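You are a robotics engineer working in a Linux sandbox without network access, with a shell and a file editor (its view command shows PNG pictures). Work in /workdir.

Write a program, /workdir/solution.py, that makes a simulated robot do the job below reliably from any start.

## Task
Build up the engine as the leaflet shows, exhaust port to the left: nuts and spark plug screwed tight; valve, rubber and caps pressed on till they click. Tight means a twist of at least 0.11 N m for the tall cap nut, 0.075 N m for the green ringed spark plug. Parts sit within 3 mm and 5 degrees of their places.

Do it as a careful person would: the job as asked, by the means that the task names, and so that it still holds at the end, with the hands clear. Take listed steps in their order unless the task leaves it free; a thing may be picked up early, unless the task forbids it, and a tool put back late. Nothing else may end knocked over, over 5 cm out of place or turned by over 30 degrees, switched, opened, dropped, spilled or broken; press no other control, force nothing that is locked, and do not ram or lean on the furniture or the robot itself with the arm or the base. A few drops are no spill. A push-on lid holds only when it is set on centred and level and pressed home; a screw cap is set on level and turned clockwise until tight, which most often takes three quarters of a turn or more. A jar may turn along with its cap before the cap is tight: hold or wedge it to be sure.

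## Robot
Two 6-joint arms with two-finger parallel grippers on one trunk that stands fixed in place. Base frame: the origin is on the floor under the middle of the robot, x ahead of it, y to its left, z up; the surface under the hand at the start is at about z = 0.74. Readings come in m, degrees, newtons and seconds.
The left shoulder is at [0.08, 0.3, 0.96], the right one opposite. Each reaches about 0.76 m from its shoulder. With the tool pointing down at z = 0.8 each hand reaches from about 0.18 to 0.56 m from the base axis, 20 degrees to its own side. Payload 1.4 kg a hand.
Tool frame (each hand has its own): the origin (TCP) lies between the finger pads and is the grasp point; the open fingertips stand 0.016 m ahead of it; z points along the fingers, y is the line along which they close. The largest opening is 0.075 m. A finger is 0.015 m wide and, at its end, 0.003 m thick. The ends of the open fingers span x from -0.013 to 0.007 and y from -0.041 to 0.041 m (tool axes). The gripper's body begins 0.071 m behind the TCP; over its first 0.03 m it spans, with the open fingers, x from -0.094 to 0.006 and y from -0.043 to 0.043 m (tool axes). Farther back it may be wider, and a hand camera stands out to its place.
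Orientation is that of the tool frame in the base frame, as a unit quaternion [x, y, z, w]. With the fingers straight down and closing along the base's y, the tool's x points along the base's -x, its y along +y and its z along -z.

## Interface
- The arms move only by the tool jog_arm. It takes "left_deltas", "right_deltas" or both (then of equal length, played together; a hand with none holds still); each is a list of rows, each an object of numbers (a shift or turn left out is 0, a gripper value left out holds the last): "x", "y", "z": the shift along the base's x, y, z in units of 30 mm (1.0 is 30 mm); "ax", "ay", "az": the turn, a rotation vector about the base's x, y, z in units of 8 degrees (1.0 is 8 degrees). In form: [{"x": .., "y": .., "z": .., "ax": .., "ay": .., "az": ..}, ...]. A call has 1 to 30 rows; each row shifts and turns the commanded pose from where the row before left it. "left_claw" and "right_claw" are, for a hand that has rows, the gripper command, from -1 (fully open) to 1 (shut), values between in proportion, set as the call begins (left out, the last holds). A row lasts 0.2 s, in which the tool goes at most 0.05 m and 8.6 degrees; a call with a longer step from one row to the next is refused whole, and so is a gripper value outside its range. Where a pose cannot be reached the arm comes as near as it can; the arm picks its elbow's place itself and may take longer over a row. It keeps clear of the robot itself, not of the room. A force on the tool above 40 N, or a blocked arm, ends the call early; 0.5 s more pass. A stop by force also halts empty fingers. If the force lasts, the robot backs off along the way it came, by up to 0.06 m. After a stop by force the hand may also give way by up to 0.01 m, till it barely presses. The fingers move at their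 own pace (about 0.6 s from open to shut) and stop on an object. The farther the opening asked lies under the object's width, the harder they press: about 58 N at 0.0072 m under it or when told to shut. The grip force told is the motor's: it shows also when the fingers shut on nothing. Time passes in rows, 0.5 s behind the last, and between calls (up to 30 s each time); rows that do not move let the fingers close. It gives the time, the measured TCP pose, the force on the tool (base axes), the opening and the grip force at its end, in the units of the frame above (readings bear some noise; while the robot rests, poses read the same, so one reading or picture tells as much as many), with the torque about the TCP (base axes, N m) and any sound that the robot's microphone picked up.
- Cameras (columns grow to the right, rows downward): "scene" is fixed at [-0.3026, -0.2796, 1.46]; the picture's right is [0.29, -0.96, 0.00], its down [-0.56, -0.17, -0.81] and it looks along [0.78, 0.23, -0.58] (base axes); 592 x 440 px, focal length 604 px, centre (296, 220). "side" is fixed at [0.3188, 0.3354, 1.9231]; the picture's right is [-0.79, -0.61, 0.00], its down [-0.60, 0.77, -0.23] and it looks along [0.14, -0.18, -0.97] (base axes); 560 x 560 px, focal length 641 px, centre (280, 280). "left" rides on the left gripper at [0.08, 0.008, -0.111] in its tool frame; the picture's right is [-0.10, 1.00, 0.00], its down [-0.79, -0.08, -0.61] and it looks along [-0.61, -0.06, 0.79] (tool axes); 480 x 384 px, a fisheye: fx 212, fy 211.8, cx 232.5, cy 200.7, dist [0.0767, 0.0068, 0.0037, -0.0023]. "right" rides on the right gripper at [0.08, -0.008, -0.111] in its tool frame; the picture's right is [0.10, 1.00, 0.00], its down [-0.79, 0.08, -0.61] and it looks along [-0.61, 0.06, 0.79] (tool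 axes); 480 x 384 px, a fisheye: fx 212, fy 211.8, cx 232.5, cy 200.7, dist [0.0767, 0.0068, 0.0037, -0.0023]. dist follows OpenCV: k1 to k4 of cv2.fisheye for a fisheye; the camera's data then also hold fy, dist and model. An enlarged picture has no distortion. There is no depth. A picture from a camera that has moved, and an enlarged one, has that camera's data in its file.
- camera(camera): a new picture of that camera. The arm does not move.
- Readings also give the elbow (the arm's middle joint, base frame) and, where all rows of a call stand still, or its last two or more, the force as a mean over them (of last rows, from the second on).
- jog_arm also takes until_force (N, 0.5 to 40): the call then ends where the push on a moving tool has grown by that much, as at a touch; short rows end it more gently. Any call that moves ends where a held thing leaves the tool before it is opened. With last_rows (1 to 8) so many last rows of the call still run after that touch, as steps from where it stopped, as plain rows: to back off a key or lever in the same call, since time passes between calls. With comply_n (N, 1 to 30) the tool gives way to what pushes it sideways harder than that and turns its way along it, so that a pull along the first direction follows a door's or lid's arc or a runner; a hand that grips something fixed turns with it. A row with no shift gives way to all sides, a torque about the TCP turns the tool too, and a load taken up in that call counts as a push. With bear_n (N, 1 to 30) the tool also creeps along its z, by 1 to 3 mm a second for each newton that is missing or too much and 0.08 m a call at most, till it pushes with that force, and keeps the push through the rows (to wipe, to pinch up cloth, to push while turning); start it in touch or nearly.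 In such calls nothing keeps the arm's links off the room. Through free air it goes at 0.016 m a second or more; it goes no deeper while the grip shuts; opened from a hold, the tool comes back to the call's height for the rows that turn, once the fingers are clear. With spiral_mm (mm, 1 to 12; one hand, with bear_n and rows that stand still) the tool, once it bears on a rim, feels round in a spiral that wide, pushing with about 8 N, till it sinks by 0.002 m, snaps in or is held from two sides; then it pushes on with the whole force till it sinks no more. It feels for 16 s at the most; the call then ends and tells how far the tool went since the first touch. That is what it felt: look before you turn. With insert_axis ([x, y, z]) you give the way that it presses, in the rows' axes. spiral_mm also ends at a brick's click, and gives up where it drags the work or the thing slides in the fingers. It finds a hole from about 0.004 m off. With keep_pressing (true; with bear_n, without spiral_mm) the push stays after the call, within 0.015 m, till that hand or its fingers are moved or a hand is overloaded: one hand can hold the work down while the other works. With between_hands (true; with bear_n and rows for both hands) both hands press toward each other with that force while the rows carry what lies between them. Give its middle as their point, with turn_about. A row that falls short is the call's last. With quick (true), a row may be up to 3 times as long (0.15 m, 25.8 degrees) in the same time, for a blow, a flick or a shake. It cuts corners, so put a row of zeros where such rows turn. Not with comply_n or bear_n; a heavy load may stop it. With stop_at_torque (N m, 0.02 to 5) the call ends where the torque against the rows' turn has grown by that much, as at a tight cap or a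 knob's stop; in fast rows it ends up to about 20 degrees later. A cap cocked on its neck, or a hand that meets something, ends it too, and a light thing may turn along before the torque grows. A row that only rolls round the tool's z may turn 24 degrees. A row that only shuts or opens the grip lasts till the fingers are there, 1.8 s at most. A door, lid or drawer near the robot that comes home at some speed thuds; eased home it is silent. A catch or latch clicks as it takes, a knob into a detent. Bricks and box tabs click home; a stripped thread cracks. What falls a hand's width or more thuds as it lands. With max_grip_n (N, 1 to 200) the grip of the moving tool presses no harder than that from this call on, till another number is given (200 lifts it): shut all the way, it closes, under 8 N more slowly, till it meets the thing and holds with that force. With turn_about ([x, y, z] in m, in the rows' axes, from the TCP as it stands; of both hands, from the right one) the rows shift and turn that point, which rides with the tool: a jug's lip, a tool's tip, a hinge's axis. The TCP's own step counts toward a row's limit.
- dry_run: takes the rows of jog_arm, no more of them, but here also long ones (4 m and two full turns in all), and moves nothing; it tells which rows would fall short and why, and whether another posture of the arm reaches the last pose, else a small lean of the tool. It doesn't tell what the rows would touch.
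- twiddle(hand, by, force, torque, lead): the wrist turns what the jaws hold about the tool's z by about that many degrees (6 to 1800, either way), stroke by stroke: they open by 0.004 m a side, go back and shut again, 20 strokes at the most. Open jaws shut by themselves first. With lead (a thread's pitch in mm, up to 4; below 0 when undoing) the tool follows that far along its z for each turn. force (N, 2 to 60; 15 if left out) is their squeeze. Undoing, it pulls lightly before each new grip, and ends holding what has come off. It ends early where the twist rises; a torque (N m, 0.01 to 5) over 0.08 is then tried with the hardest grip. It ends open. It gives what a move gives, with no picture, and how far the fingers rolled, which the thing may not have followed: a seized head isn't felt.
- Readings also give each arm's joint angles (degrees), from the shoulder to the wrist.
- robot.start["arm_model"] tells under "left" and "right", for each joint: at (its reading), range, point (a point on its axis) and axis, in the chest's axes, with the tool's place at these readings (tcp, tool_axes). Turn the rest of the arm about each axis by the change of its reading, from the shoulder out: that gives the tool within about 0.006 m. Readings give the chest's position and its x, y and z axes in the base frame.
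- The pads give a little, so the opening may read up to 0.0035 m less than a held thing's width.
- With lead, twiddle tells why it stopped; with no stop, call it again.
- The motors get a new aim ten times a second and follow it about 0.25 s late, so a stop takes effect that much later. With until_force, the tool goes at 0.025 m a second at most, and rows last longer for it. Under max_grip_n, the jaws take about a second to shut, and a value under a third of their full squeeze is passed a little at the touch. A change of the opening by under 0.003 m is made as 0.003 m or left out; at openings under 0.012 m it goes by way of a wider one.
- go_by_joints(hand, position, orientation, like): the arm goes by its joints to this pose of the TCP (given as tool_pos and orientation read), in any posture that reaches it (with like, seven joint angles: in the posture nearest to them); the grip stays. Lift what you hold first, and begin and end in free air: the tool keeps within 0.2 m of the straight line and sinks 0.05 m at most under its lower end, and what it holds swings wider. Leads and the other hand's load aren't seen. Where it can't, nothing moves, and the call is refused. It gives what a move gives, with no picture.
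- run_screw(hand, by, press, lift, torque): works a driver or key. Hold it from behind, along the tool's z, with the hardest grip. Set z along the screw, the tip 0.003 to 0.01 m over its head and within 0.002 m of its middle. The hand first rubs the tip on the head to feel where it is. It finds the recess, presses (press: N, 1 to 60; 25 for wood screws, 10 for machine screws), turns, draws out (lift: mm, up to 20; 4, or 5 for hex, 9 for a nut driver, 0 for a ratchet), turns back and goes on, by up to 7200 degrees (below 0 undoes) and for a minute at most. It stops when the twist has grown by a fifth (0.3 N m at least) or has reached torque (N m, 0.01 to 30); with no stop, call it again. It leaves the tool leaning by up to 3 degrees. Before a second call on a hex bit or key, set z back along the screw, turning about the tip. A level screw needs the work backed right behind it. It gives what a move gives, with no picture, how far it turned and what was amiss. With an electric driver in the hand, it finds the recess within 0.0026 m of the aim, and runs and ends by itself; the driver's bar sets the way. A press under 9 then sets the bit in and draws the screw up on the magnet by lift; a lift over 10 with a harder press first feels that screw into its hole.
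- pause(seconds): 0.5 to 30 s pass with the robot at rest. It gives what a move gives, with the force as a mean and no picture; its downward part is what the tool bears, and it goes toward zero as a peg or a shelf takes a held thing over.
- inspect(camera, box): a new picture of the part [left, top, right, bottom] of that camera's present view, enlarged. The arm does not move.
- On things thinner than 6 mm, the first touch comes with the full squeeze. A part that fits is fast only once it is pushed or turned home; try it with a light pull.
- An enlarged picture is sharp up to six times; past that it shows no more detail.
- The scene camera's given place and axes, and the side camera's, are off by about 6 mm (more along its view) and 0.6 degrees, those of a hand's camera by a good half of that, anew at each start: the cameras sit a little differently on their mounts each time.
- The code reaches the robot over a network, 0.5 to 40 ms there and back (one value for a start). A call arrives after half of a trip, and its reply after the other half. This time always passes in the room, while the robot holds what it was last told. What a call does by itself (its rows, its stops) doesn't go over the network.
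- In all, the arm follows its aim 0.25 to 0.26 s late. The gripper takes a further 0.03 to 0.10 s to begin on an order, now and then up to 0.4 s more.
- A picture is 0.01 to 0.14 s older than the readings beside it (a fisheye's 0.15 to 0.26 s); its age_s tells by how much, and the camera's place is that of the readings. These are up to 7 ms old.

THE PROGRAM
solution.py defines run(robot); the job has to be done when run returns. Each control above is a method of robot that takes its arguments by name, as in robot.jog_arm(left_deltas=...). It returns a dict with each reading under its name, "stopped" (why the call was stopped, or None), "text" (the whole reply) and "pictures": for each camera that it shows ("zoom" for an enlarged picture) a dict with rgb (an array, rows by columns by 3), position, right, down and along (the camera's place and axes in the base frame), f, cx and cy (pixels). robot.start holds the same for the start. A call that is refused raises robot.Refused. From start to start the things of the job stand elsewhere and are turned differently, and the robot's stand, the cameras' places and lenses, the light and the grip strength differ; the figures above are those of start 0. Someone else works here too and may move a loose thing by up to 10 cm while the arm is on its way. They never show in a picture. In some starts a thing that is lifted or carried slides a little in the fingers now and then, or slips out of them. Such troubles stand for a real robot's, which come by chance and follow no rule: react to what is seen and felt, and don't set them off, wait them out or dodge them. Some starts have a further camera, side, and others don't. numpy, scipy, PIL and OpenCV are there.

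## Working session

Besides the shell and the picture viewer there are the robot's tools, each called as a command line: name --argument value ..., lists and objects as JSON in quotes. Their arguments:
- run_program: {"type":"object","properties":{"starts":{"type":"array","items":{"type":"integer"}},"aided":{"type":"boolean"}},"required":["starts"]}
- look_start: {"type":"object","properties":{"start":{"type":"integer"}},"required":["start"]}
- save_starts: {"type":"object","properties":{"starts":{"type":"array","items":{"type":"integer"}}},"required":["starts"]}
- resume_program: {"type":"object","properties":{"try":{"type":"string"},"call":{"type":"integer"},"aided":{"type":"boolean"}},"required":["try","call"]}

Start 0 reads:
t: 0.0
left_tool_pos: [0.3982, 0.3018, 0.8829]
left_orientation: [0.012, 1.0, 0.01, 0.005]
left_ft_force: [-0.3, -0.8, 0.0]
left_ft_torque: [-0.01, -0.02, -0.01]
left_opening: 0.075
left_grasp_force: 0.2
left_joint angles: [0.4, 26.6, 0.0, 93.9, 59.0, 91.1, -1.0]
left_elbow: [0.198, 0.2991, 1.1961]
right_tool_pos: [0.3982, -0.3049, 0.8835]
right_orientation: [-0.006, 1.0, -0.01, 0.006]
right_ft_force: [0.2, -0.4, 0.6]
right_ft_torque: [0.0, -0.02, 0.01]
right_opening: 0.075
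right_grasp_force: 0.0
right_joint angles: [-0.1, 26.5, 0.0, 93.9, 58.9, 91.2, -0.8]
right_elbow: [0.198, -0.3, 1.1958]
chest position: [0.0001, 0.0, 0.9602]
chest axes: [[1.0, 0.0, 0.0], [0.0, 1.0, 0.0], [0.0, 0.0, 1.0]]
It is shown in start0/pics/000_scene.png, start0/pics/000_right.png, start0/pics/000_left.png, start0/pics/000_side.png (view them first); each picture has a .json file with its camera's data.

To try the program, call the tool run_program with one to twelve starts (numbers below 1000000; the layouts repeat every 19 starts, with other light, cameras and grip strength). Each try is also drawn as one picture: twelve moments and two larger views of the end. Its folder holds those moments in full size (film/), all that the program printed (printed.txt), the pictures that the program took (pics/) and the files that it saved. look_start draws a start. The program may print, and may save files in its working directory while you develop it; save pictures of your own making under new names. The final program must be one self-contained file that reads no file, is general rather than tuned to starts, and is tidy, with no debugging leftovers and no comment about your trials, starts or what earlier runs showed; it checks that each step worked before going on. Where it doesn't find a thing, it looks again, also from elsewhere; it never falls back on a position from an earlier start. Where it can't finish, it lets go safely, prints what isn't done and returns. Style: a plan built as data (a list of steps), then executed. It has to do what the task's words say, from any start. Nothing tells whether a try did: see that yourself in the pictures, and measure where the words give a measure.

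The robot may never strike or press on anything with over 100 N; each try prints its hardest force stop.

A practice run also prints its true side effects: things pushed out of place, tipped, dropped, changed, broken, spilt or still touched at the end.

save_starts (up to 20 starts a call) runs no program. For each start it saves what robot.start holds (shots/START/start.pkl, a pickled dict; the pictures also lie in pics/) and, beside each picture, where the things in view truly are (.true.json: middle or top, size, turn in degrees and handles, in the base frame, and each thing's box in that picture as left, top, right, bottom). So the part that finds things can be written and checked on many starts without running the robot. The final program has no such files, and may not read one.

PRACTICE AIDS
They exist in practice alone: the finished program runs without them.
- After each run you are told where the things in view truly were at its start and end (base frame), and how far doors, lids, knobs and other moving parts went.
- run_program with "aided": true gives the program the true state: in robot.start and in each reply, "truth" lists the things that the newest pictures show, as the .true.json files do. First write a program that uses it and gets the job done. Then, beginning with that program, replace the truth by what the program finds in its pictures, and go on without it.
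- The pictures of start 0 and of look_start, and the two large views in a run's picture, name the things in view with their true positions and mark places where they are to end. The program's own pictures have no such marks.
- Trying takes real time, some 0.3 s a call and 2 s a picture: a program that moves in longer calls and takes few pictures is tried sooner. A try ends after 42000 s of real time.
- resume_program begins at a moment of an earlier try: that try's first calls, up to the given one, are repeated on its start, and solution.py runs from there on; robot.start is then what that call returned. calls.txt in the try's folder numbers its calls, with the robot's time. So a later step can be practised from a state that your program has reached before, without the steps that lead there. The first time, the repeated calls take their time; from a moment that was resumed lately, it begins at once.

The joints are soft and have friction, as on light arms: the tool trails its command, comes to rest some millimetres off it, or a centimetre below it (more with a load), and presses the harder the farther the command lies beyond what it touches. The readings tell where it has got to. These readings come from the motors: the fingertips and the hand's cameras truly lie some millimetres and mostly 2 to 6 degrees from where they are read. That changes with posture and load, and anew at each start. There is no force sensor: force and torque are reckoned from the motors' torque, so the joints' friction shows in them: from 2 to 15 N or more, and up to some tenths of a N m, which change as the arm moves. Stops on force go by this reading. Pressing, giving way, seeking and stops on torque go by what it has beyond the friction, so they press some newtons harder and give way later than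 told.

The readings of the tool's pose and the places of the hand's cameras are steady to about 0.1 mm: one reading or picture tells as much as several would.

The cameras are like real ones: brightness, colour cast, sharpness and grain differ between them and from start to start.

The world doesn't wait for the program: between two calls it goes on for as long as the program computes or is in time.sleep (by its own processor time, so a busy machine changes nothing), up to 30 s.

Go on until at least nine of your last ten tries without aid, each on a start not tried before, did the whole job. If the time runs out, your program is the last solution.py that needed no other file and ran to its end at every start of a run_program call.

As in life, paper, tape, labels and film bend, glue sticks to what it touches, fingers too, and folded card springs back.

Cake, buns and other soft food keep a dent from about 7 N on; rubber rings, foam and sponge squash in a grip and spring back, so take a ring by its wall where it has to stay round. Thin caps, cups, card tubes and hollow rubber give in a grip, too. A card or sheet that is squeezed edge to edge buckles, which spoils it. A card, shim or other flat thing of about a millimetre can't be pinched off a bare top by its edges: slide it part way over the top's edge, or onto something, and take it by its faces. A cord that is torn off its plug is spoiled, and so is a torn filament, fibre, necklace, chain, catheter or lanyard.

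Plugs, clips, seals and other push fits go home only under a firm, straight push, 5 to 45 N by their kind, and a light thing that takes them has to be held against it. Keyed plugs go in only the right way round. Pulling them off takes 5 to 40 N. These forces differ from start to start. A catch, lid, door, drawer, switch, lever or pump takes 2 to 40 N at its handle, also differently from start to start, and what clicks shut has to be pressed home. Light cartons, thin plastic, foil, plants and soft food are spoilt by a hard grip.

```bash
cd /workdir; ls -laR . | head -50; cat start0/pics/*.json; nproc; free -g; python3 -V
```

```text
.:
total 16
drwxr-xr-x  4 agent agent 4096 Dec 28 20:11 .
drwxr-xr-x 22 root  root  4096 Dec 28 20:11 ..
drwxr-xr-x  2 agent agent 4096 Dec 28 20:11 pics
drwxr-xr-x  3 agent agent 4096 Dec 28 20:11 start0

./pics:
total 8
drwxr-xr-x 2 agent agent 4096 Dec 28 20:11 .
drwxr-xr-x 4 agent agent 4096 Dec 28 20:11 ..

./start0:
total 12
drwxr-xr-x 3 agent agent 4096 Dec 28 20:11 .
drwxr-xr-x 4 agent agent 4096 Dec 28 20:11 ..
drwxr-xr-x 2 agent agent 4096 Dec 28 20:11 pics

./start0/pics:
total 1388
drwxr-xr-x 2 agent agent   4096 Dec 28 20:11 .
drwxr-xr-x 3 agent agent   4096 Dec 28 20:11 ..
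-rw-r--r-- 1 agent agent    275 Jan  1  1970 000_left.json
-rw-r--r-- 1 agent agent 255220 Jan  1  1970 000_left.png
-rw-r--r-- 1 agent agent    275 Jan  1  1970 000_right.json
-rw-r--r-- 1 agent agent 286864 Jan  1  1970 000_right.png
-rw-r--r-- 1 agent agent    198 Jan  1  1970 000_scene.json
-rw-r--r-- 1 agent agent 361260 Jan  1  1970 000_scene.png
-rw-r--r-- 1 agent agent    198 Jan  1  1970 000_side.json
-rw-r--r-- 1 agent agent 479755 Jan  1  1970 000_side.png
{"position": [0.3175, 0.3103, 0.9929], "right": [0.1209, 0.9925, 0.0198], "down": [0.7793, -0.1073, 0.6174], "along": [0.6149, -0.0592, -0.7864], "f": 212.0, "cx": 232.5, "cy": 200.7, "fy": 211.8, "dist": [0.0767, 0.0068, 0.0037, -0.0023], "model": "fisheye", "age_s": 0.181}{"position": [0.3162, -0.3116, 0.9926], "right": [-0.1098, 0.9937, -0.0218], "down": [0.7791, 0.0996, 0.619], "along": [0.6173, 0.0509, -0.7851], "f": 212.0, "cx": 232.5, "cy": 200.7, "fy": 211.8, "dist": [0.0767, 0.0068, 0.0037, -0.0023], "model": "fisheye", "age_s": 0.238}{"position": [-0.3026, -0.2796, 1.46], "right": [0.2854, -0.9584, 0.0], "down": [-0.5562, -0.1656, -0.8144], "along": [0.7805, 0.2324, -0.5803], "f": 604.4, "cx": 296.0, "cy": 220.0, "age_s": 0.033}{"position": [0.3188, 0.3354, 1.9231], "right": [-0.7892, -0.6141, 0.0], "down": [-0.5978, 0.7682, -0.2294], "along": [0.1409, -0.181, -0.9733], "f": 641.4, "cx": 280.0, "cy": 280.0, "age_s": 0.038}2
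               total        used        free      shared  buff/cache   available
Mem:               3           0           3           0           0           3
Swap:              0           0           0
Python 3.13.15
```

View /workdir/start0/pics/000_scene.png

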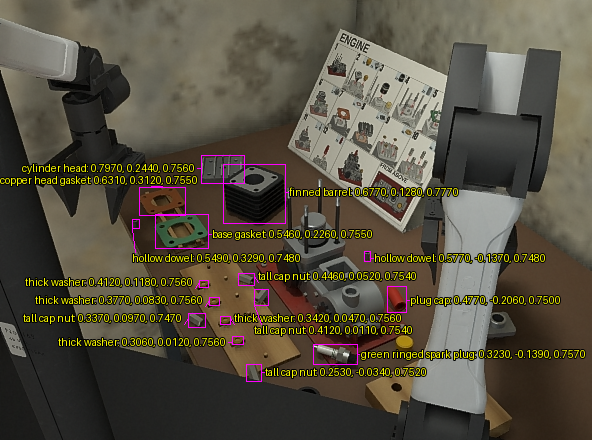

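View /workdir/start0/pics/000_side.png

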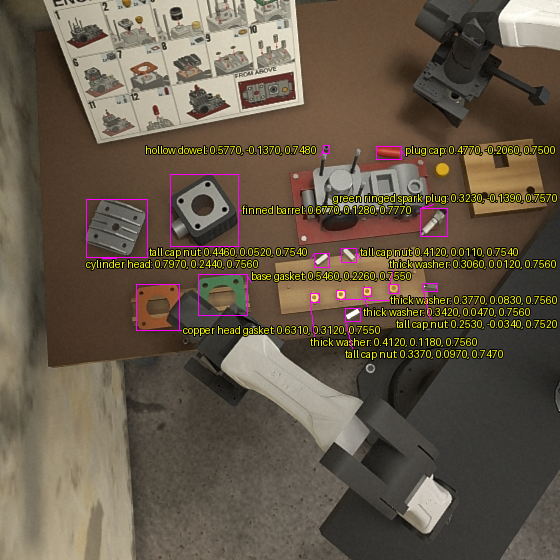

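View /workdir/start0/pics/000_left.png

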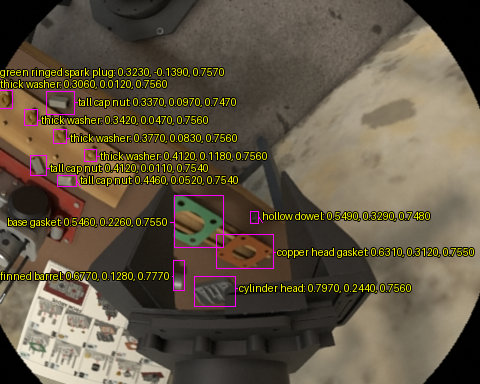

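View /workdir/start0/pics/000_right.png

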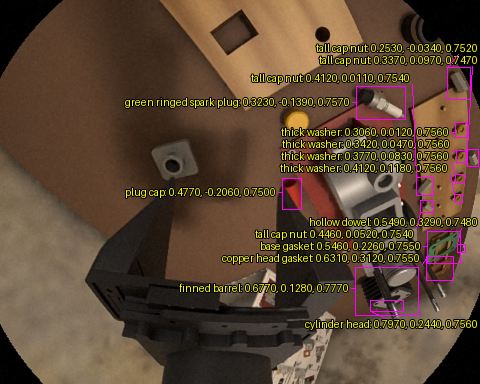

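save_starts --starts '[0,1,2,3,4,5,6,7,8,9,10,11,12,13,14,15,16,17,18]'

```text
shots/0: start.pkl, pics/000_scene.true.json, pics/000_right.true.json, pics/000_left.true.json, pics/000_side.true.json
shots/1: start.pkl, pics/000_scene.true.json, pics/000_right.true.json, pics/000_left.true.json, pics/000_side.true.json
shots/2: start.pkl, pics/000_scene.true.json, pics/000_right.true.json, pics/000_left.true.json, pics/000_side.true.json
shots/3: start.pkl, pics/000_scene.true.json, pics/000_right.true.json, pics/000_left.true.json, pics/000_side.true.json
shots/4: start.pkl, pics/000_scene.true.json, pics/000_right.true.json, pics/000_left.true.json, pics/000_side.true.json
shots/5: start.pkl, pics/000_scene.true.json, pics/000_right.true.json, pics/000_left.true.json, pics/000_side.true.json
shots/6: start.pkl, pics/000_scene.true.json, pics/000_right.true.json, pics/000_left.true.json, pics/000_side.true.json
shots/7: start.pkl, pics/000_scene.true.json, pics/000_right.true.json, pics/000_left.true.json, pics/000_side.true.json
shots/8: start.pkl, pics/000_scene.true.json, pics/000_right.true.json, pics/000_left.true.json, pics/000_side.true.json
shots/9: start.pkl, pics/000_scene.true.json, pics/000_right.true.json, pics/000_left.true.json, pics/000_side.true.json
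shots/10: start.pkl, pics/000_scene.true.json, pics/000_right.true.json, pics/000_left.true.json, pics/000_side.true.json
shots/11: start.pkl, pics/000_scene.true.json, pics/000_right.true.json, pics/000_left.true.json, pics/000_side.true.json
shots/12: start.pkl, pics/000_scene.true.json, pics/000_right.true.json, pics/000_left.true.json, pics/000_side.true.json
shots/13: start.pkl, pics/000_scene.true.json, pics/000_right.true.json, pics/000_left.true.json, pics/000_side.true.json
shots/14: start.pkl, pics/000_scene.true.json, pics/000_right.true.json, pics/000_left.true.json, pics/000_side.true.json
shots/15: start.pkl, pics/000_scene.true.json, pics/000_right.true.json, pics/000_left.true.json, pics/000_side.true.json
shots/16: start.pkl, pics/000_scene.true.json, pics/000_right.true.json, pics/000_left.true.json, pics/000_side.true.json
shots/17: start.pkl, pics/000_scene.true.json, pics/000_right.true.json, pics/000_left.true.json, pics/000_side.true.json
shots/18: start.pkl, pics/000_scene.true.json, pics/000_right.true.json, pics/000_left.true.json, pics/000_side.true.json
```

```bash
cd /workdir; cat > solution.py <<'E'
import numpy as np
def run(robot):
    s=robot.start
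    for k,v in s.items():
        if k!='pictures': print(k, v)
    print([x for x in dir(robot) if not x.startswith('_')])
    for b in ([40,0,180,150],[160,0,310,130]):
        r=robot.inspect(camera='side',box=b)
    print(r['text'])
    for b in ([280,20,380,120],[350,40,450,140],[280,100,380,200],[350,130,450,230]):
        r=robot.inspect(camera='scene',box=b)
    print({k:(v if k!='rgb' else v.shape) for k,v in r['pictures']['zoom'].items()})
E
```

```text
(no output)
```

run_program --starts '[0]' --aided true

```text
start 0: the program ran to its end; ended at 0 s after 6 calls; force stops 0; side effects: none; picture: runs/002_start0/film.png
truly, at the start (base frame, m): base gasket middle [0.546, 0.226, 0.755], turned -135.0 degrees; copper head gasket middle [0.631, 0.312, 0.755], turned -135.0 degrees; finned barrel middle [0.677, 0.128, 0.777], turned -108.0 degrees; cylinder head middle [0.797, 0.244, 0.756], turned -70.0 degrees; hollow dowel middle [0.549, 0.329, 0.748], turned 131.0 degrees; hollow dowel middle [0.577, -0.137, 0.748], turned -74.0 degrees; thick washer middle [0.412, 0.118, 0.756], turned -135.0 degrees; thick washer middle [0.377, 0.083, 0.756], turned -135.0 degrees; thick washer middle [0.342, 0.047, 0.756], turned -135.0 degrees; thick washer middle [0.306, 0.012, 0.756], turned -135.0 degrees; tall cap nut middle [0.446, 0.052, 0.754], turned 167.0 degrees; tall cap nut middle [0.337, 0.097, 0.747], turned -22.0 degrees; tall cap nut middle [0.412, 0.011, 0.754], turned 81.0 degrees; tall cap nut middle [0.253, -0.034, 0.752], turned -47.0 degrees; green ringed spark plug middle [0.323, -0.139, 0.757], turned -135.0 degrees; plug cap middle [0.477, -0.206, 0.75], turned 31.0 degrees
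truly, at the end (base frame, m): base gasket middle [0.546, 0.226, 0.755], turned -135.0 degrees; copper head gasket middle [0.631, 0.312, 0.755], turned -135.0 degrees; finned barrel middle [0.677, 0.128, 0.777], turned -108.0 degrees; cylinder head middle [0.797, 0.244, 0.756], turned -70.0 degrees; hollow dowel middle [0.549, 0.329, 0.748], turned 131.0 degrees; hollow dowel middle [0.577, -0.137, 0.748], turned -74.0 degrees; thick washer middle [0.412, 0.118, 0.756], turned -135.0 degrees; thick washer middle [0.377, 0.083, 0.756], turned -135.0 degrees; thick washer middle [0.342, 0.047, 0.756], turned -135.0 degrees; thick washer middle [0.306, 0.012, 0.756], turned -135.0 degrees; tall cap nut middle [0.446, 0.052, 0.754], turned 167.0 degrees; tall cap nut middle [0.337, 0.097, 0.747], turned -22.0 degrees; tall cap nut middle [0.412, 0.011, 0.754], turned 81.0 degrees; tall cap nut middle [0.253, -0.034, 0.752], turned -47.0 degrees; green ringed spark plug middle [0.323, -0.139, 0.757], turned -135.0 degrees; plug cap middle [0.477, -0.206, 0.75], turned 31.0 degrees
0.761]}, {'name': 'tall cap nut', 'centre': [0.337, 0.097, 0.747], 'size': [0.015, 0.013, 0.026], 'yaw': -22.0, 'tilt': 90, 'foot_top_z': [0.74, 0.753]}, {'name': 'tall cap nut', 'centre': [0.412, 0.011, 0.754], 'size': [0.015, 0.013, 0.026], 'yaw': 81.0, 'tilt': 90, 'foot_top_z': [0.748, 0.761]}, {'name': 'tall cap nut', 'centre': [0.253, -0.034, 0.752], 'size': [0.015, 0.013, 0.026], 'yaw': -47.0, 'tilt': 127, 'foot_top_z': [0.739, 0.766]}, {'name': 'green ringed spark plug', 'centre': [0.323, -0.139, 0.757], 'size': [0.021, 0.024, 0.069], 'yaw': -135.0, 'tilt': 89, 'foot_top_z': [0.746, 0.767]}, {'name': 'plug cap', 'centre': [0.477, -0.206, 0.75], 'size': [0.021, 0.021, 0.046], 'yaw': 31.0,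 'tilt': 90, 'foot_top_z': [0.74, 0.761]}]
arm_model {'left': {'at': [0.37, 26.58, 0.0, 93.87, 58.98, 91.06, -1.0], 'range': [[-148.0, 173.0], [-88.0, 118.0], [0.0, 0.0], [2.0, 175.0], [-88.0, 88.0], [2.0, 178.0], [-118.0, 118.0]], 'point': [[0.06, 0.3, -0.0409], [0.08, 0.2998, 0.0], [0.08, 0.2998, 0.0], [0.1981, 0.2991, 0.2361], [0.4397, 0.2975, 0.1637], [0.48, 0.2973, 0.0901], [0.4408, 0.2982, 0.0544]], 'axis': [[0.0, 0.0, -1.0], [0.0064, 1.0, 0.0], [0.0, 0.0, 0.0], [0.0064, 1.0, 0.0], [0.0064, 1.0, 0.0], [0.9999, -0.0064, 0.0099], [-0.01, -0.0185, 0.9998]], 'slides': [False, False, False, False, False, False, False], 'tcp': [0.3981, 0.3017, -0.077], 'tool_axes': [[-0.9997, 0.0239, -0.0096], [0.0237, 0.9995, 0.0187], [0.01, 0.0185, -0.9998]]}, 'right': {'at': [-0.11, 26.45, 0.0, 93.94, 58.91, 91.19, -0.84], 'range': [[-148.0, 173.0], [-88.0, 118.0], [0.0, 0.0], [2.0, 175.0], [-88.0, 88.0], [2.0, 178.0], [-118.0, 118.0]], 'point': [[0.06, -0.3, -0.0409], [0.08, -0.3, 0.0], [0.08, -0.3, 0.0], [0.1976, -0.3002, 0.2364], [0.4393, -0.3007, 0.1642], [0.4797, -0.3008, 0.0907], [0.4406, -0.3015, 0.0549]], 'axis': [[0.0, 0.0, 1.0], [0.002, 1.0, 0.0], [0.0, 0.0, 0.0], [0.002, 1.0, 0.0], [0.002, 1.0, 0.0], [-0.9999, 0.002, -0.0122], [0.0122, -0.0208, -0.9997]], 'slides': [False, False, False, False, False, False, False], 'tcp': [0.3982, -0.3048, -0.0766], 'tool_axes': [[-0.9999, -0.0127, -0.0119], [-0.0125, 0.9997, -0.021], [0.0122, -0.0208, -0.9997]]}}
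['Refused', 'start']
3.73 times; it has an f, cx and cy of its own
{'position': array([-0.3026, -0.2796,  1.46  ]), 'right': array([ 0.2854, -0.9584,  0.    ]), 'down': array([-0.5562, -0.1656, -0.8144]), 'along': array([ 0.7805,  0.2324, -0.5803]), 'f': 2659.6, 'cx': -161.6, 'cy': 396.0, 'age_s': 0.033, 'rgb': (440, 592, 3)}
```

```bash
cd /workdir; ls -R runs | head -40; cut -c1-1500 runs/002_start0/printed.txt; cat runs/002_start0/calls.txt; cat shots/0/pics/000_side.true.json
```

```text
runs:
002_start0

runs/002_start0:
calls.txt
film
film.png
pics
printed.txt
solution.py

runs/002_start0/film:
00_0s.png
01_0s.png
02_0s.png
03_0s.png
04_0s.png
05_0s.png
06_0s.png
07_0s.png
08_0s.png
09_0s.png
10_0s.png
11_0s.png

runs/002_start0/pics:
000_left.json
000_left.png
000_right.json
000_right.png
000_scene.json
000_scene.png
000_side.json
000_side.png
001_zoom.json
001_zoom.png
002_zoom.json
002_zoom.png
003_zoom.json
003_zoom.png
stopped None
text t: 0.0
left_tool_pos: [0.3982, 0.3018, 0.8829]
left_orientation: [0.012, 1.0, 0.01, 0.005]
left_ft_force: [-0.3, -0.8, 0.0]
left_ft_torque: [-0.01, -0.02, -0.01]
left_opening: 0.075
left_grasp_force: 0.2
left_joint angles: [0.4, 26.6, 0.0, 93.9, 59.0, 91.1, -1.0]
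left_elbow: [0.198, 0.2991, 1.1961]
right_tool_pos: [0.3982, -0.3049, 0.8835]
right_orientation: [-0.006, 1.0, -0.01, 0.006]
right_ft_force: [0.2, -0.4, 0.6]
right_ft_torque: [0.0, -0.02, 0.01]
right_opening: 0.075
right_grasp_force: 0.0
right_joint angles: [-0.1, 26.5, 0.0, 93.9, 58.9, 91.2, -0.8]
right_elbow: [0.198, -0.3, 1.1958]
chest position: [0.0001, 0.0, 0.9602]
chest axes: [[1.0, 0.0, 0.0], [0.0, 1.0, 0.0], [0.0, 0.0, 1.0]]
t 0.0
left_tool_pos [0.3982, 0.3018, 0.8829]
left_orientation [0.012, 1.0, 0.01, 0.005]
left_ft_force [-0.3, -0.8, 0.0]
left_ft_torque [-0.01, -0.02, -0.01]
left_opening 0.075
left_grasp_force 0.2
left_joint angles [0.4, 26.6, 0.0, 93.9, 59.0, 91.1, -1.0]
left_elbow [0.198, 0.2991, 1.1961]
right_tool_pos [0.3982, -0.3049, 0.8835]
right_orientation [-0.006, 1.0, -0.01, 0.006]
right_ft_force [0.2, -0.4, 0.6]
right_ft_torque [0.0, -0.02, 0.01]
right_opening 0.075
right_grasp_force 0.0
right_joint angles [-0.1, 26.5, 0.0, 93.9, 58.9, 91.2, -0.8]
right_elbow [0.198, -0.3, 1.1958]
chest position [0.0001, 0.0, 0.9602]
chest axes [[1.0, 0.0, 0.0], [0.0, 1.0, 0.0], [0.0, 0.0, 1.0]]
truth [{'name': 'base gasket', 'centre': [0.546, 0.226, 0.755], 'size': [0.086, 0.086, 0.002], 'yaw': -135.0, 'tilt': 0, 'foot_top_z': [0.754, 0.755]}, {'name': 'copper head gasket', 'centre': [0.631, 0.312, 0.755], 'size': [0.08, 0.08, 0.002], 'yaw': -135.0, 'tilt': 0, 'foot_top_z': [0.754, 0.755]}, {'name': 'finned barrel', 'centre': [0.677, 0.128, 0.777], 'size': [0.115, 0.094, 0.074], 'yaw': -108.0, 'tilt': 0, 'foot_top_z': [0.74, 0.814]}, {'name': 'cylinder head', 'centre': [0.797, 0.244, 0.756], 'size': [0.094, 0.094, 0.032], 'yaw': -70.0, 'tilt': 0, 'foot_top_z': [0.74, 0.772]}, {'name': 'hollow dowel', 'centre': [0.549, 0.329, 0.748], 'size': [0.01, 0.01, 0.016], 'yaw':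 131.0, 'tilt': 0, 'foot_top_z': [0.74, 0.756]}, {'name': 'hollow dowel', 'centre': [0.577, -0.137, 0.748], 'size': [0.01, 0.01, 0.016], 'yaw': -74.0, 'tilt': 0, 'foot_top_z': [0.74, 0.756]}, {'name': 'thick washer', 'centre': [0.412, 0.118, 0.756], 'size': [0.016, 0.016, 0.002], 'yaw': -135.0, 'tilt': 0, 'foot_top_z': [0.755, 0.757]}, {'name': 'thick washer', 'centre': [0.377, 0.083, 0.756], 'size': [0.016, 0.016, 0.002], 'yaw': -135.0, 'tilt': 0, 'foot_top_z': [0.755, 0.757]}, {'name': 'thick washer', 'centre': [0.342, 0.047, 0.756], 'size': [0.016, 0.016, 0.002], 'yaw': -135.0, 'tilt': 0, 'foot_top_z': [0.755, 0.757]}, {'name': 'thick washer', 'centre': [0.306, 0.012, 0.756], 'size': [0.016, 0.016, 0.002], 'yaw': -135.0, 'tilt': 0, 'foot_top_z': [0.755, 0.757]}, {'name': 'tall cap nut', 'centre': [0.
arm_model {'left': {'at': [0.37, 26.58, 0.0, 93.87, 58.98, 91.06, -1.0], 'range': [[-148.0, 173.0], [-88.0, 118.0], [0.0, 0.0], [2.0, 175.0], [-88.0, 88.0], [2.0, 178.0], [-118.0, 118.0]], 'point': [[0.06, 0.3, -0.0409], [0.08, 0.2998, 0.0], [0.08, 0.2998, 0.0], [0.1981, 0.2991, 0.2361], [0.4397, 0.2975, 0.1637], [0.48, 0.2973, 0.0901], [0.4408, 0.2982, 0.0544]], 'axis': [[0.0, 0.0, -1.0], [0.0064, 1.0, 0.0], [0.0, 0.0, 0.0], [0.0064, 1.0, 0.0], [0.0064, 1.0, 0.0], [0.9999, -0.0064, 0.0099], [-0.01, -0.0185, 0.9998]], 'slides': [False, False, False, False, False, False, False], 'tcp': [0.3981, 0.3017, -0.077], 'tool_axes': [[-0.9997, 0.0239, -0.0096], [0.0237, 0.9995, 0.0187], [0.01, 0.0185, -0.9998]]}, 'right': {'at': [-0.11, 26.45, 0.0, 93.94, 58.91, 91.19, -0.84], 'range': [[-148.0, 173.0], [-88.0, 118.0], [0.0, 0.0], [2.0, 175.0], [-88.0, 88.0], [2.0, 178.0], [-118.0, 118.0]], 'point': [[0.06, -0.3, -0.0409], [0.08, -0.3, 0.0], [0.08, -0.3, 0.0], [0.1976, -0.3002, 0.2364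], [0.4393, -0.3007, 0.1642], [0.4797, -0.3008, 0.0907], [0.4406, -0.3015, 0.0549]], 'axis': [[0.0, 0.0, 1.0], [0.002, 1.0, 0.0], [0.0, 0.0, 0.0], [0.002, 1.0, 0.0], [0.002, 1.0, 0.0], [-0.9999, 0.002, -0.0122], [0.0122, -0.0208, -0.9997]], 'slides': [False, False, False, False, False, False, False], 'tcp': [0.3982, -0.3048, -0.0766], 'tool_axes': [[-0.9999, -0.0127, -0.0119], [-0.0125, 0.9997, -0.021], [0.0122, -0.0208, -0.9997]]}}
['Refused', 'start']
3.73 times; it has an f, cx and cy of its own
{'position': array([-0.3026, -0.2796,  1.46  ]), 'right': array([ 0.2854, -0.9584,  0.    ]), 'down': array([-0.5562, -0.1656, -0.8144]), 'along': array([ 0.7805,  0.2324, -0.5803]), 'f': 2659.6, 'cx': -161.6, 'cy': 396.0, 'age_s': 0.033, 'rgb': (440, 592, 3)}
1 0.1 s inspect
2 0.1 s inspect
3 0.1 s inspect
4 0.1 s inspect
5 0.1 s inspect
6 0.1 s inspect
{"time_s": 0.0, "things": [{"name": "base gasket", "centre": [0.546, 0.226, 0.755], "size": [0.086, 0.086, 0.002], "yaw": -135.0, "tilt": 0, "foot_top_z": [0.754, 0.755], "box": [198, 274, 247, 315]}, {"name": "copper head gasket", "centre": [0.631, 0.312, 0.755], "size": [0.08, 0.08, 0.002], "yaw": -135.0, "tilt": 0, "foot_top_z": [0.754, 0.755], "box": [136, 284, 179, 330]}, {"name": "finned barrel", "centre": [0.677, 0.128, 0.777], "size": [0.115, 0.094, 0.074], "yaw": -108.0, "tilt": 0, "foot_top_z": [0.74, 0.814], "box": [170, 174, 238, 246]}, {"name": "cylinder head", "centre": [0.797, 0.244, 0.756], "size": [0.094, 0.094, 0.032], "yaw": -70.0, "tilt": 0, "foot_top_z": [0.74, 0.772], "box": [86, 199, 147, 257]}, {"name": "hollow dowel", "centre": [0.549, 0.329, 0.748], "size": [0.01, 0.01, 0.016], "yaw": 131.0, "tilt": 0, "foot_top_z": [0.74, 0.756]}, {"name": "hollow dowel", "centre": [0.577, -0.137, 0.748], "size": [0.01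, 0.01, 0.016], "yaw": -74.0, "tilt": 0, "foot_top_z": [0.74, 0.756], "box": [323, 145, 329, 153]}, {"name": "thick washer", "centre": [0.412, 0.118, 0.756], "size": [0.016, 0.016, 0.002], "yaw": -135.0, "tilt": 0, "foot_top_z": [0.755, 0.757], "box": [310, 293, 319, 302]}, {"name": "thick washer", "centre": [0.377, 0.083, 0.756], "size": [0.016, 0.016, 0.002], "yaw": -135.0, "tilt": 0, "foot_top_z": [0.755, 0.757], "box": [336, 290, 345, 299]}, {"name": "thick washer", "centre": [0.342, 0.047, 0.756], "size": [0.016, 0.016, 0.002], "yaw": -135.0, "tilt": 0, "foot_top_z": [0.755, 0.757], "box": [363, 287, 371, 296]}, {"name": "thick washer", "centre": [0.306, 0.012, 0.756], "size": [0.016, 0.016, 0.002], "yaw": -135.0, "tilt": 0, "foot_top_z": [0.755, 0.757], "box": [389, 284, 398, 293]}, {"name": "tall cap nut", "centre": [0.446, 0.052, 0.754], "size": [0.015, 0.013, 0.026], "yaw": 167.0, "tilt": 90, "foot_top_z": [0.748, 0.761], "box": [314, 253, 329, 267]}, {"name": "tall cap nut", "centre": [0.337, 0.097, 0.747], "size": [0.015, 0.013, 0.026], "yaw": -22.0, "tilt": 90, "foot_top_z": [0.74, 0.753], "box": [345, 308, 360, 321]}, {"name": "tall cap nut", "centre": [0.412, 0.011, 0.754], "size": [0.015, 0.013, 0.026], "yaw": 81.0, "tilt": 90, "foot_top_z": [0.748, 0.761], "box": [341, 248, 356, 262]}, {"name": "tall cap nut", "centre": [0.253, -0.034, 0.752], "size": [0.015, 0.013, 0.026], "yaw": -47.0, "tilt": 127, "foot_top_z": [0.739, 0.766], "box": [423, 283, 437, 291]}, {"name": "green ringed spark plug", "centre": [0.323, -0.139, 0.757], "size": [0.021, 0.024, 0.069], "yaw": -135.0, "tilt": 89, "foot_top_z": [0.746, 0.767], "box": [420, 208, 447, 236]}, {"name": "plug cap", "centre": [0.477, -0.206, 0.75], "size": [0.021, 0.021, 0.046], "yaw": 31.0, "tilt": 90, "foot_top_z":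 [0.74, 0.761], "box": [376, 146, 401, 159]}]}
```

```bash
cd /workdir; ls runs/002_start0/pics; python3 -c "
from PIL import Image
import glob
ims=[Image.open(f'runs/002_start0/pics/00{i}_zoom.png') for i in range(1,7)]
print([i.size for i in ims])
W=Image.new('RGB',(1200,1500))
for k,i in enumerate(ims): W.paste(i,((k%2)*600,[0,0,600,600,1050,1050][k]))
W.save('/tmp/a.png')
"
```

```text
000_left.json
000_left.png
000_right.json
000_right.png
000_scene.json
000_scene.png
000_side.json
000_side.png
001_zoom.json
001_zoom.png
002_zoom.json
002_zoom.png
003_zoom.json
003_zoom.png
004_zoom.json
004_zoom.png
005_zoom.json
005_zoom.png
006_zoom.json
006_zoom.png
[(560, 560), (560, 560), (592, 440), (592, 440), (592, 440), (592, 440)]
```

View /tmp/a.png

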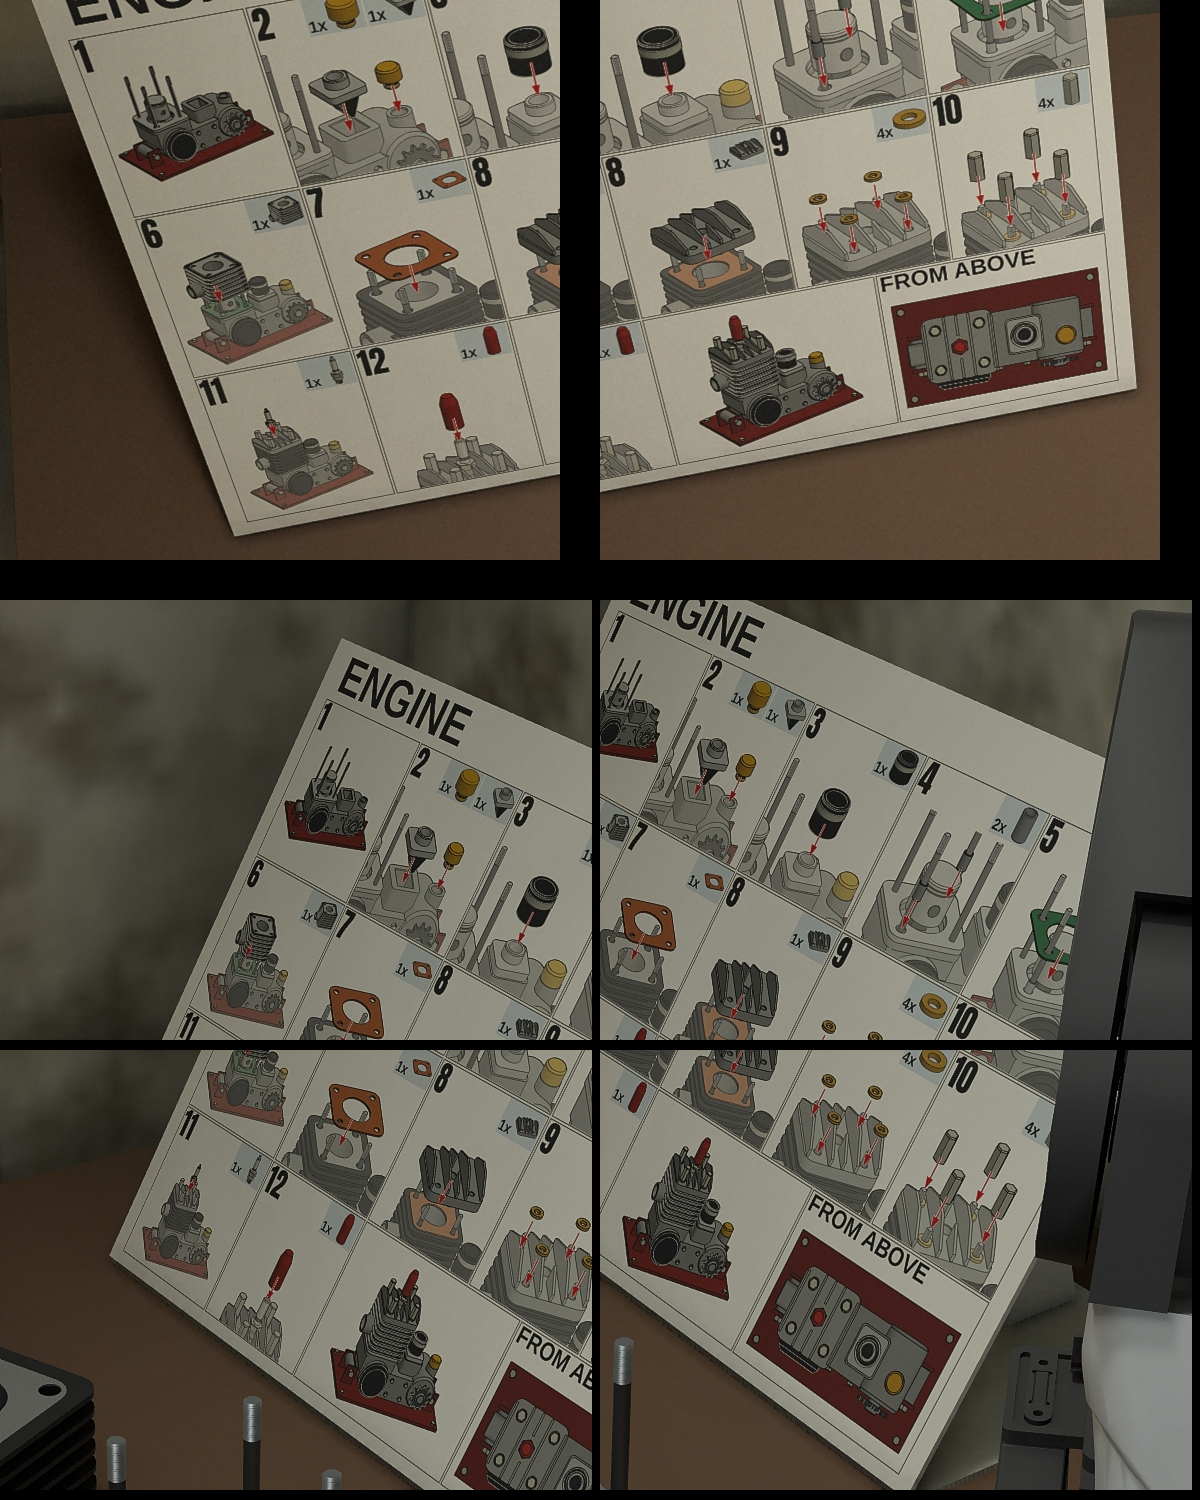

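```bash
cd /workdir; python3 -c "
from PIL import Image
import glob
for part,rng in enumerate([range(0,9),range(9,19)]):
    W=Image.new('RGB',(560*3+560*(part),560*3))
    n=3+part
    for k,i in enumerate(rng): W.paste(Image.open(f'shots/{i}/pics/000_side.png'),((k%n)*560,(k//n)*560))
    W.save(f'/tmp/a{part}.png')
"
python3 - <<'E'
import json,glob
for i in range(19):
    T={}
    for f in glob.glob(f'/workdir/shots/{i}/pics/*.true.json'):
        for t in json.load(open(f))['things']:
            T[(t['name'],tuple(t['centre']))]=t
    print('---',i)
    print('; '.join(f"{t['name'].split()[-1]} {t['centre'][0]:.2f},{t['centre'][1]:.2f},{t['centre'][2]:.3f} y{t['yaw']:.0f} t{t.get('tilt')}" for k,t in sorted(T.items())))
E
```

```text
--- 0
gasket 0.55,0.23,0.755 y-135 t0; gasket 0.63,0.31,0.755 y-135 t0; head 0.80,0.24,0.756 y-70 t0; barrel 0.68,0.13,0.777 y-108 t0; plug 0.32,-0.14,0.757 y-135 t89; dowel 0.55,0.33,0.748 y131 t0; dowel 0.58,-0.14,0.748 y-74 t0; cap 0.48,-0.21,0.750 y31 t90; nut 0.25,-0.03,0.752 y-47 t127; nut 0.34,0.10,0.747 y-22 t90; nut 0.41,0.01,0.754 y81 t90; nut 0.45,0.05,0.754 y167 t90; washer 0.31,0.01,0.756 y-135 t0; washer 0.34,0.05,0.756 y-135 t0; washer 0.38,0.08,0.756 y-135 t0; washer 0.41,0.12,0.756 y-135 t0
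--- 1
gasket 0.28,0.12,0.755 y-85 t0; gasket 0.27,0.24,0.755 y-85 t0; head 0.43,0.29,0.756 y-84 t0; barrel 0.41,0.09,0.777 y-66 t0; plug 0.36,-0.29,0.751 y-48 t87; dowel 0.52,-0.24,0.748 y165 t0; dowel 0.53,-0.14,0.748 y-106 t0; cap 0.53,-0.28,0.750 y-17 t90; nut 0.24,-0.18,0.761 y-92 t0; nut 0.27,-0.11,0.754 y87 t90; nut 0.31,0.04,0.747 y-117 t90; nut 0.33,-0.18,0.753 y160 t90; washer 0.20,-0.18,0.756 y-92 t0; washer 0.20,-0.13,0.756 y-92 t0; washer 0.20,-0.08,0.756 y-92 t0; washer 0.20,-0.03,0.756 y-92 t0
--- 2
gasket 0.36,0.07,0.755 y-90 t0; gasket 0.36,0.19,0.755 y-90 t0; head 0.54,0.17,0.756 y133 t0; barrel 0.56,-0.00,0.777 y-106 t0; plug 0.51,-0.37,0.750 y-115 t90; dowel 0.43,0.26,0.748 y-134 t0; dowel 0.60,-0.40,0.748 y145 t0; cap 0.71,-0.26,0.750 y58 t90; nut 0.31,-0.31,0.747 y61 t90; nut 0.32,-0.06,0.747 y-10 t90; nut 0.44,-0.10,0.751 y112 t115; nut 0.46,-0.19,0.747 y177 t90; washer 0.36,-0.23,0.756 y-90 t0; washer 0.36,-0.17,0.756 y-90 t0; washer 0.36,-0.12,0.756 y-90 t0; washer 0.36,-0.07,0.756 y-90 t0
--- 3
gasket 0.55,0.18,0.755 y-135 t0; gasket 0.63,0.27,0.755 y-135 t0; head 0.80,0.24,0.756 y16 t0; barrel 0.61,0.07,0.777 y57 t0; plug 0.47,-0.17,0.756 y-149 t90; dowel 0.42,-0.33,0.748 y-166 t0; dowel 0.53,0.29,0.748 y-59 t0; cap 0.37,-0.23,0.750 y113 t90; nut 0.29,0.07,0.747 y97 t90; nut 0.37,0.02,0.761 y-135 t0; nut 0.38,0.16,0.747 y-179 t90; nut 0.48,0.08,0.754 y12 t90; washer 0.31,0.01,0.756 y-135 t0; washer 0.34,0.05,0.756 y-135 t0; washer 0.38,0.08,0.756 y-135 t0; washer 0.41,0.12,0.756 y-135 t0
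--- 4
gasket 0.57,0.18,0.755 y-125 t0; gasket 0.64,0.28,0.755 y-125 t0; head 0.75,0.14,0.756 y-94 t0; barrel 0.66,-0.00,0.777 y-9 t0; plug 0.33,-0.17,0.750 y35 t90; dowel 0.34,0.06,0.748 y175 t0; dowel 0.56,0.04,0.748 y-7 t0; cap 0.51,-0.37,0.750 y-61 t90; nut 0.37,-0.08,0.754 y-158 t90; nut 0.42,-0.04,0.754 y-42 t90; nut 0.43,0.14,0.747 y21 t90; nut 0.44,0.02,0.761 y-135 t0; washer 0.34,-0.02,0.756 y-135 t0; washer 0.38,0.01,0.756 y-135 t0; washer 0.41,0.05,0.756 y-135 t0; washer 0.45,0.08,0.756 y-135 t0
--- 5
gasket 0.59,0.17,0.755 y-144 t0; gasket 0.68,0.24,0.755 y-144 t0; head 0.76,0.12,0.756 y81 t0; barrel 0.63,-0.01,0.777 y-121 t0; plug 0.50,-0.31,0.750 y-168 t90; dowel 0.26,-0.06,0.748 y-103 t0; dowel 0.55,-0.25,0.748 y63 t0; cap 0.21,-0.22,0.750 y-144 t90; nut 0.33,0.04,0.747 y-77 t90; nut 0.38,-0.08,0.754 y-83 t90; nut 0.48,-0.01,0.747 y-33 t90; nut 0.51,0.07,0.754 y154 t90; washer 0.34,-0.02,0.756 y-135 t0; washer 0.38,0.01,0.756 y-135 t0; washer 0.41,0.05,0.756 y-135 t0; washer 0.45,0.08,0.756 y-135 t0
--- 6
gasket 0.52,0.14,0.755 y-140 t0; gasket 0.61,0.22,0.755 y-140 t0; head 0.76,0.07,0.756 y-122 t0; barrel 0.60,-0.01,0.777 y123 t0; plug 0.27,-0.20,0.750 y88 t90; rubber 0.47,-0.33,0.755 y23 t0; cap 0.52,-0.40,0.750 y-20 t90; valve 0.55,-0.25,0.762 y-102 t0; nut 0.29,-0.15,0.747 y59 t90; nut 0.37,-0.05,0.761 y-135 t0; nut 0.41,-0.02,0.761 y-135 t0; nut 0.44,0.02,0.761 y-135 t0; washer 0.31,-0.06,0.756 y-135 t0; washer 0.34,-0.02,0.756 y-135 t0; washer 0.38,0.01,0.756 y-135 t0; washer 0.41,0.05,0.756 y-135 t0
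--- 7
gasket 0.51,0.22,0.755 y-130 t0; gasket 0.59,0.31,0.755 y-130 t0; head 0.72,0.18,0.756 y-17 t0; barrel 0.62,0.05,0.777 y-25 t0; plug 0.63,-0.27,0.750 y-47 t90; dowel 0.46,0.03,0.748 y-111 t0; dowel 0.50,0.10,0.756 y-8 t0; cap 0.25,-0.11,0.750 y-67 t90; nut 0.34,-0.08,0.747 y162 t90; nut 0.36,0.14,0.747 y163 t90; nut 0.38,-0.01,0.754 y96 t90; nut 0.55,0.14,0.747 y17 t90; washer 0.31,0.01,0.756 y-135 t0; washer 0.34,0.05,0.756 y-135 t0; washer 0.38,0.08,0.756 y-135 t0; washer 0.41,0.12,0.756 y-135 t0
--- 8
gasket 0.35,0.10,0.755 y-90 t0; gasket 0.35,0.23,0.755 y-90 t0; head 0.50,0.27,0.756 y177 t0; barrel 0.50,0.14,0.777 y-171 t0; plug 0.40,-0.23,0.749 y178 t98; dowel 0.31,-0.28,0.748 y-175 t0; dowel 0.40,0.35,0.748 y-37 t0; cap 0.37,-0.32,0.750 y-109 t90; nut 0.28,-0.21,0.746 y-179 t90; nut 0.38,0.02,0.754 y75 t90; nut 0.38,-0.04,0.754 y119 t90; nut 0.40,-0.15,0.746 y152 t90; washer 0.31,-0.17,0.756 y-90 t0; washer 0.31,-0.12,0.756 y-90 t0; washer 0.31,-0.07,0.756 y-90 t0; washer 0.31,-0.03,0.756 y-90 t0
--- 9
gasket 0.32,0.12,0.755 y-105 t0; gasket 0.35,0.24,0.755 y-105 t0; head 0.51,0.30,0.756 y-16 t0; barrel 0.51,0.10,0.777 y93 t0; plug 0.59,-0.25,0.750 y-114 t90; dowel 0.41,-0.37,0.748 y-119 t0; dowel 0.66,0.05,0.748 y-68 t0; cap 0.47,-0.32,0.750 y-133 t90; nut 0.29,-0.27,0.747 y-171 t90; nut 0.35,-0.12,0.761 y-90 t0; nut 0.39,-0.06,0.752 y65 t115; nut 0.41,-0.10,0.747 y-170 t90; washer 0.31,-0.17,0.756 y-90 t0; washer 0.31,-0.12,0.756 y-90 t0; washer 0.31,-0.07,0.756 y-90 t0; washer 0.31,-0.03,0.756 y-90 t0
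--- 10
gasket 0.35,0.21,0.755 y-95 t0; gasket 0.36,0.33,0.755 y-95 t0; head 0.45,0.46,0.756 y27 t0; barrel 0.52,0.26,0.777 y-121 t0; plug 0.42,-0.11,0.756 y81 t90; dowel 0.50,0.13,0.748 y134 t0; dowel 0.56,-0.08,0.754 y74 t0; cap 0.43,-0.20,0.750 y-112 t88; nut 0.25,0.10,0.747 y90 t90; nut 0.27,0.16,0.747 y-91 t90; nut 0.27,-0.06,0.751 y-85 t113; nut 0.34,0.00,0.754 y-66 t90; washer 0.31,-0.07,0.756 y-90 t0; washer 0.31,-0.03,0.756 y-90 t0; washer 0.31,0.03,0.756 y-90 t0; washer 0.31,0.07,0.756 y-90 t0
--- 11
gasket 0.55,0.18,0.755 y-135 t0; gasket 0.63,0.27,0.755 y-135 t0; head 0.81,0.23,0.756 y-84 t0; barrel 0.64,0.05,0.777 y82 t0; plug 0.29,-0.29,0.791 y-121 t0; dowel 0.26,-0.03,0.756 y-85 t0; dowel 0.44,0.21,0.748 y-46 t0; cap 0.28,-0.20,0.750 y-126 t90; nut 0.23,-0.10,0.747 y80 t90; nut 0.35,0.14,0.747 y-13 t90; nut 0.37,-0.02,0.754 y-112 t90; nut 0.46,0.06,0.754 y119 t90; washer 0.31,0.01,0.756 y-135 t0; washer 0.34,0.05,0.756 y-135 t0; washer 0.38,0.08,0.756 y-135 t0; washer 0.41,0.12,0.756 y-135 t0
--- 12
gasket 0.23,0.46,0.755 y-92 t0; gasket 0.23,0.58,0.755 y-92 t0; head 0.41,0.65,0.756 y-53 t0; barrel 0.39,0.44,0.777 y-144 t0; plug 0.62,0.01,0.750 y100 t90; dowel 0.30,0.17,0.748 y-42 t0; dowel 0.53,0.46,0.748 y-106 t0; cap 0.23,0.00,0.750 y139 t90; nut 0.20,0.06,0.747 y-110 t90; nut 0.25,0.23,0.761 y-90 t0; nut 0.30,0.26,0.747 y-36 t90; nut 0.31,0.32,0.750 y44 t75; washer 0.21,0.17,0.756 y-90 t0; washer 0.21,0.23,0.756 y-90 t0; washer 0.21,0.28,0.756 y-90 t0; washer 0.21,0.33,0.756 y-90 t0
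--- 13
gasket 0.30,0.17,0.755 y-77 t0; gasket 0.28,0.29,0.755 y-77 t0; head 0.42,0.38,0.756 y168 t0; barrel 0.47,0.14,0.777 y27 t0; plug 0.48,-0.41,0.771 y-129 t38; dowel 0.21,-0.06,0.748 y166 t0; dowel 0.61,0.17,0.748 y-130 t0; cap 0.63,-0.34,0.750 y157 t90; nut 0.22,-0.17,0.751 y-77 t112; nut 0.33,-0.15,0.754 y-129 t90; nut 0.36,-0.12,0.747 y-4 t90; nut 0.37,0.06,0.747 y-84 t90; washer 0.26,-0.12,0.756 y-90 t0; washer 0.26,-0.07,0.756 y-90 t0; washer 0.26,-0.03,0.756 y-90 t0; washer 0.26,0.03,0.756 y-90 t0
--- 14
gasket 0.52,0.11,0.755 y-141 t0; gasket 0.61,0.18,0.755 y-141 t0; head 0.77,0.10,0.756 y45 t0; barrel 0.65,0.01,0.777 y-103 t0; plug 0.40,-0.45,0.749 y-180 t98; dowel 0.55,-0.21,0.748 y101 t0; dowel 0.68,0.29,0.748 y-165 t0; cap 0.47,-0.34,0.750 y-145 t90; nut 0.31,-0.12,0.754 y26 t90; nut 0.39,-0.11,0.750 y50 t75; nut 0.42,-0.05,0.746 y-73 t90; nut 0.58,-0.11,0.753 y-104 t90; washer 0.27,-0.06,0.756 y-138 t0; washer 0.31,-0.03,0.756 y-138 t0; washer 0.34,0.01,0.756 y-138 t0; washer 0.38,0.04,0.756 y-138 t0
--- 15
gasket 0.49,0.16,0.755 y-136 t0; gasket 0.57,0.24,0.755 y-136 t0; head 0.73,0.17,0.756 y-20 t0; barrel 0.60,0.02,0.777 y38 t0; plug 0.32,-0.36,0.750 y125 t90; dowel 0.40,0.06,0.756 y-108 t0; dowel 0.53,0.07,0.748 y50 t0; cap 0.47,-0.22,0.750 y-110 t90; nut 0.19,-0.09,0.747 y-40 t90; nut 0.34,-0.02,0.761 y-135 t0; nut 0.40,-0.00,0.754 y63 t90; nut 0.48,0.05,0.747 y40 t90; washer 0.27,-0.02,0.756 y-135 t0; washer 0.31,0.01,0.756 y-135 t0; washer 0.34,0.05,0.756 y-135 t0; washer 0.38,0.08,0.756 y-135 t0
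--- 16
gasket 0.28,0.16,0.755 y-97 t0; gasket 0.30,0.28,0.755 y-97 t0; head 0.44,0.29,0.756 y-80 t0; barrel 0.44,0.13,0.777 y118 t0; plug 0.53,-0.20,0.753 y0 t106; dowel 0.21,0.07,0.748 y175 t0; dowel 0.49,0.01,0.754 y-15 t0; cap 0.31,-0.27,0.750 y166 t90; nut 0.30,-0.10,0.754 y91 t90; nut 0.33,-0.14,0.754 y5 t90; nut 0.35,-0.07,0.746 y-166 t90; nut 0.35,0.04,0.747 y-179 t90; washer 0.26,-0.12,0.756 y-90 t0; washer 0.26,-0.07,0.756 y-90 t0; washer 0.26,-0.03,0.756 y-90 t0; washer 0.26,0.03,0.756 y-90 t0
--- 17
gasket 0.56,0.18,0.755 y-132 t0; gasket 0.64,0.27,0.755 y-132 t0; head 0.77,0.24,0.756 y-49 t0; barrel 0.66,0.09,0.777 y-158 t0; plug 0.47,-0.23,0.749 y-10 t98; dowel 0.40,-0.02,0.748 y-176 t0; dowel 0.53,0.10,0.748 y-114 t0; cap 0.20,-0.09,0.750 y-151 t90; nut 0.31,0.09,0.747 y65 t90; nut 0.35,0.10,0.751 y20 t72; nut 0.37,-0.08,0.752 y137 t90; nut 0.48,0.21,0.747 y-99 t90; washer 0.31,0.01,0.756 y-135 t0; washer 0.34,0.05,0.756 y-135 t0; washer 0.38,0.08,0.756 y-135 t0; washer 0.41,0.12,0.756 y-135 t0
--- 18
gasket 0.35,0.23,0.755 y-79 t0; gasket 0.33,0.35,0.755 y-79 t0; head 0.48,0.40,0.756 y16 t0; barrel 0.64,-0.04,0.777 y-178 t0; plug 0.48,-0.23,0.749 y71 t98; dowel 0.35,0.04,0.756 y-62 t0; dowel 0.62,-0.14,0.748 y157 t0; cap 0.56,-0.22,0.750 y-36 t88; nut 0.25,0.00,0.747 y149 t90; nut 0.35,-0.24,0.747 y138 t90; nut 0.38,0.04,0.754 y-104 t90; nut 0.42,-0.09,0.753 y-128 t90; washer 0.31,-0.07,0.756 y-90 t0; washer 0.31,-0.03,0.756 y-90 t0; washer 0.31,0.03,0.756 y-90 t0; washer 0.31,0.07,0.756 y-90 t0
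```

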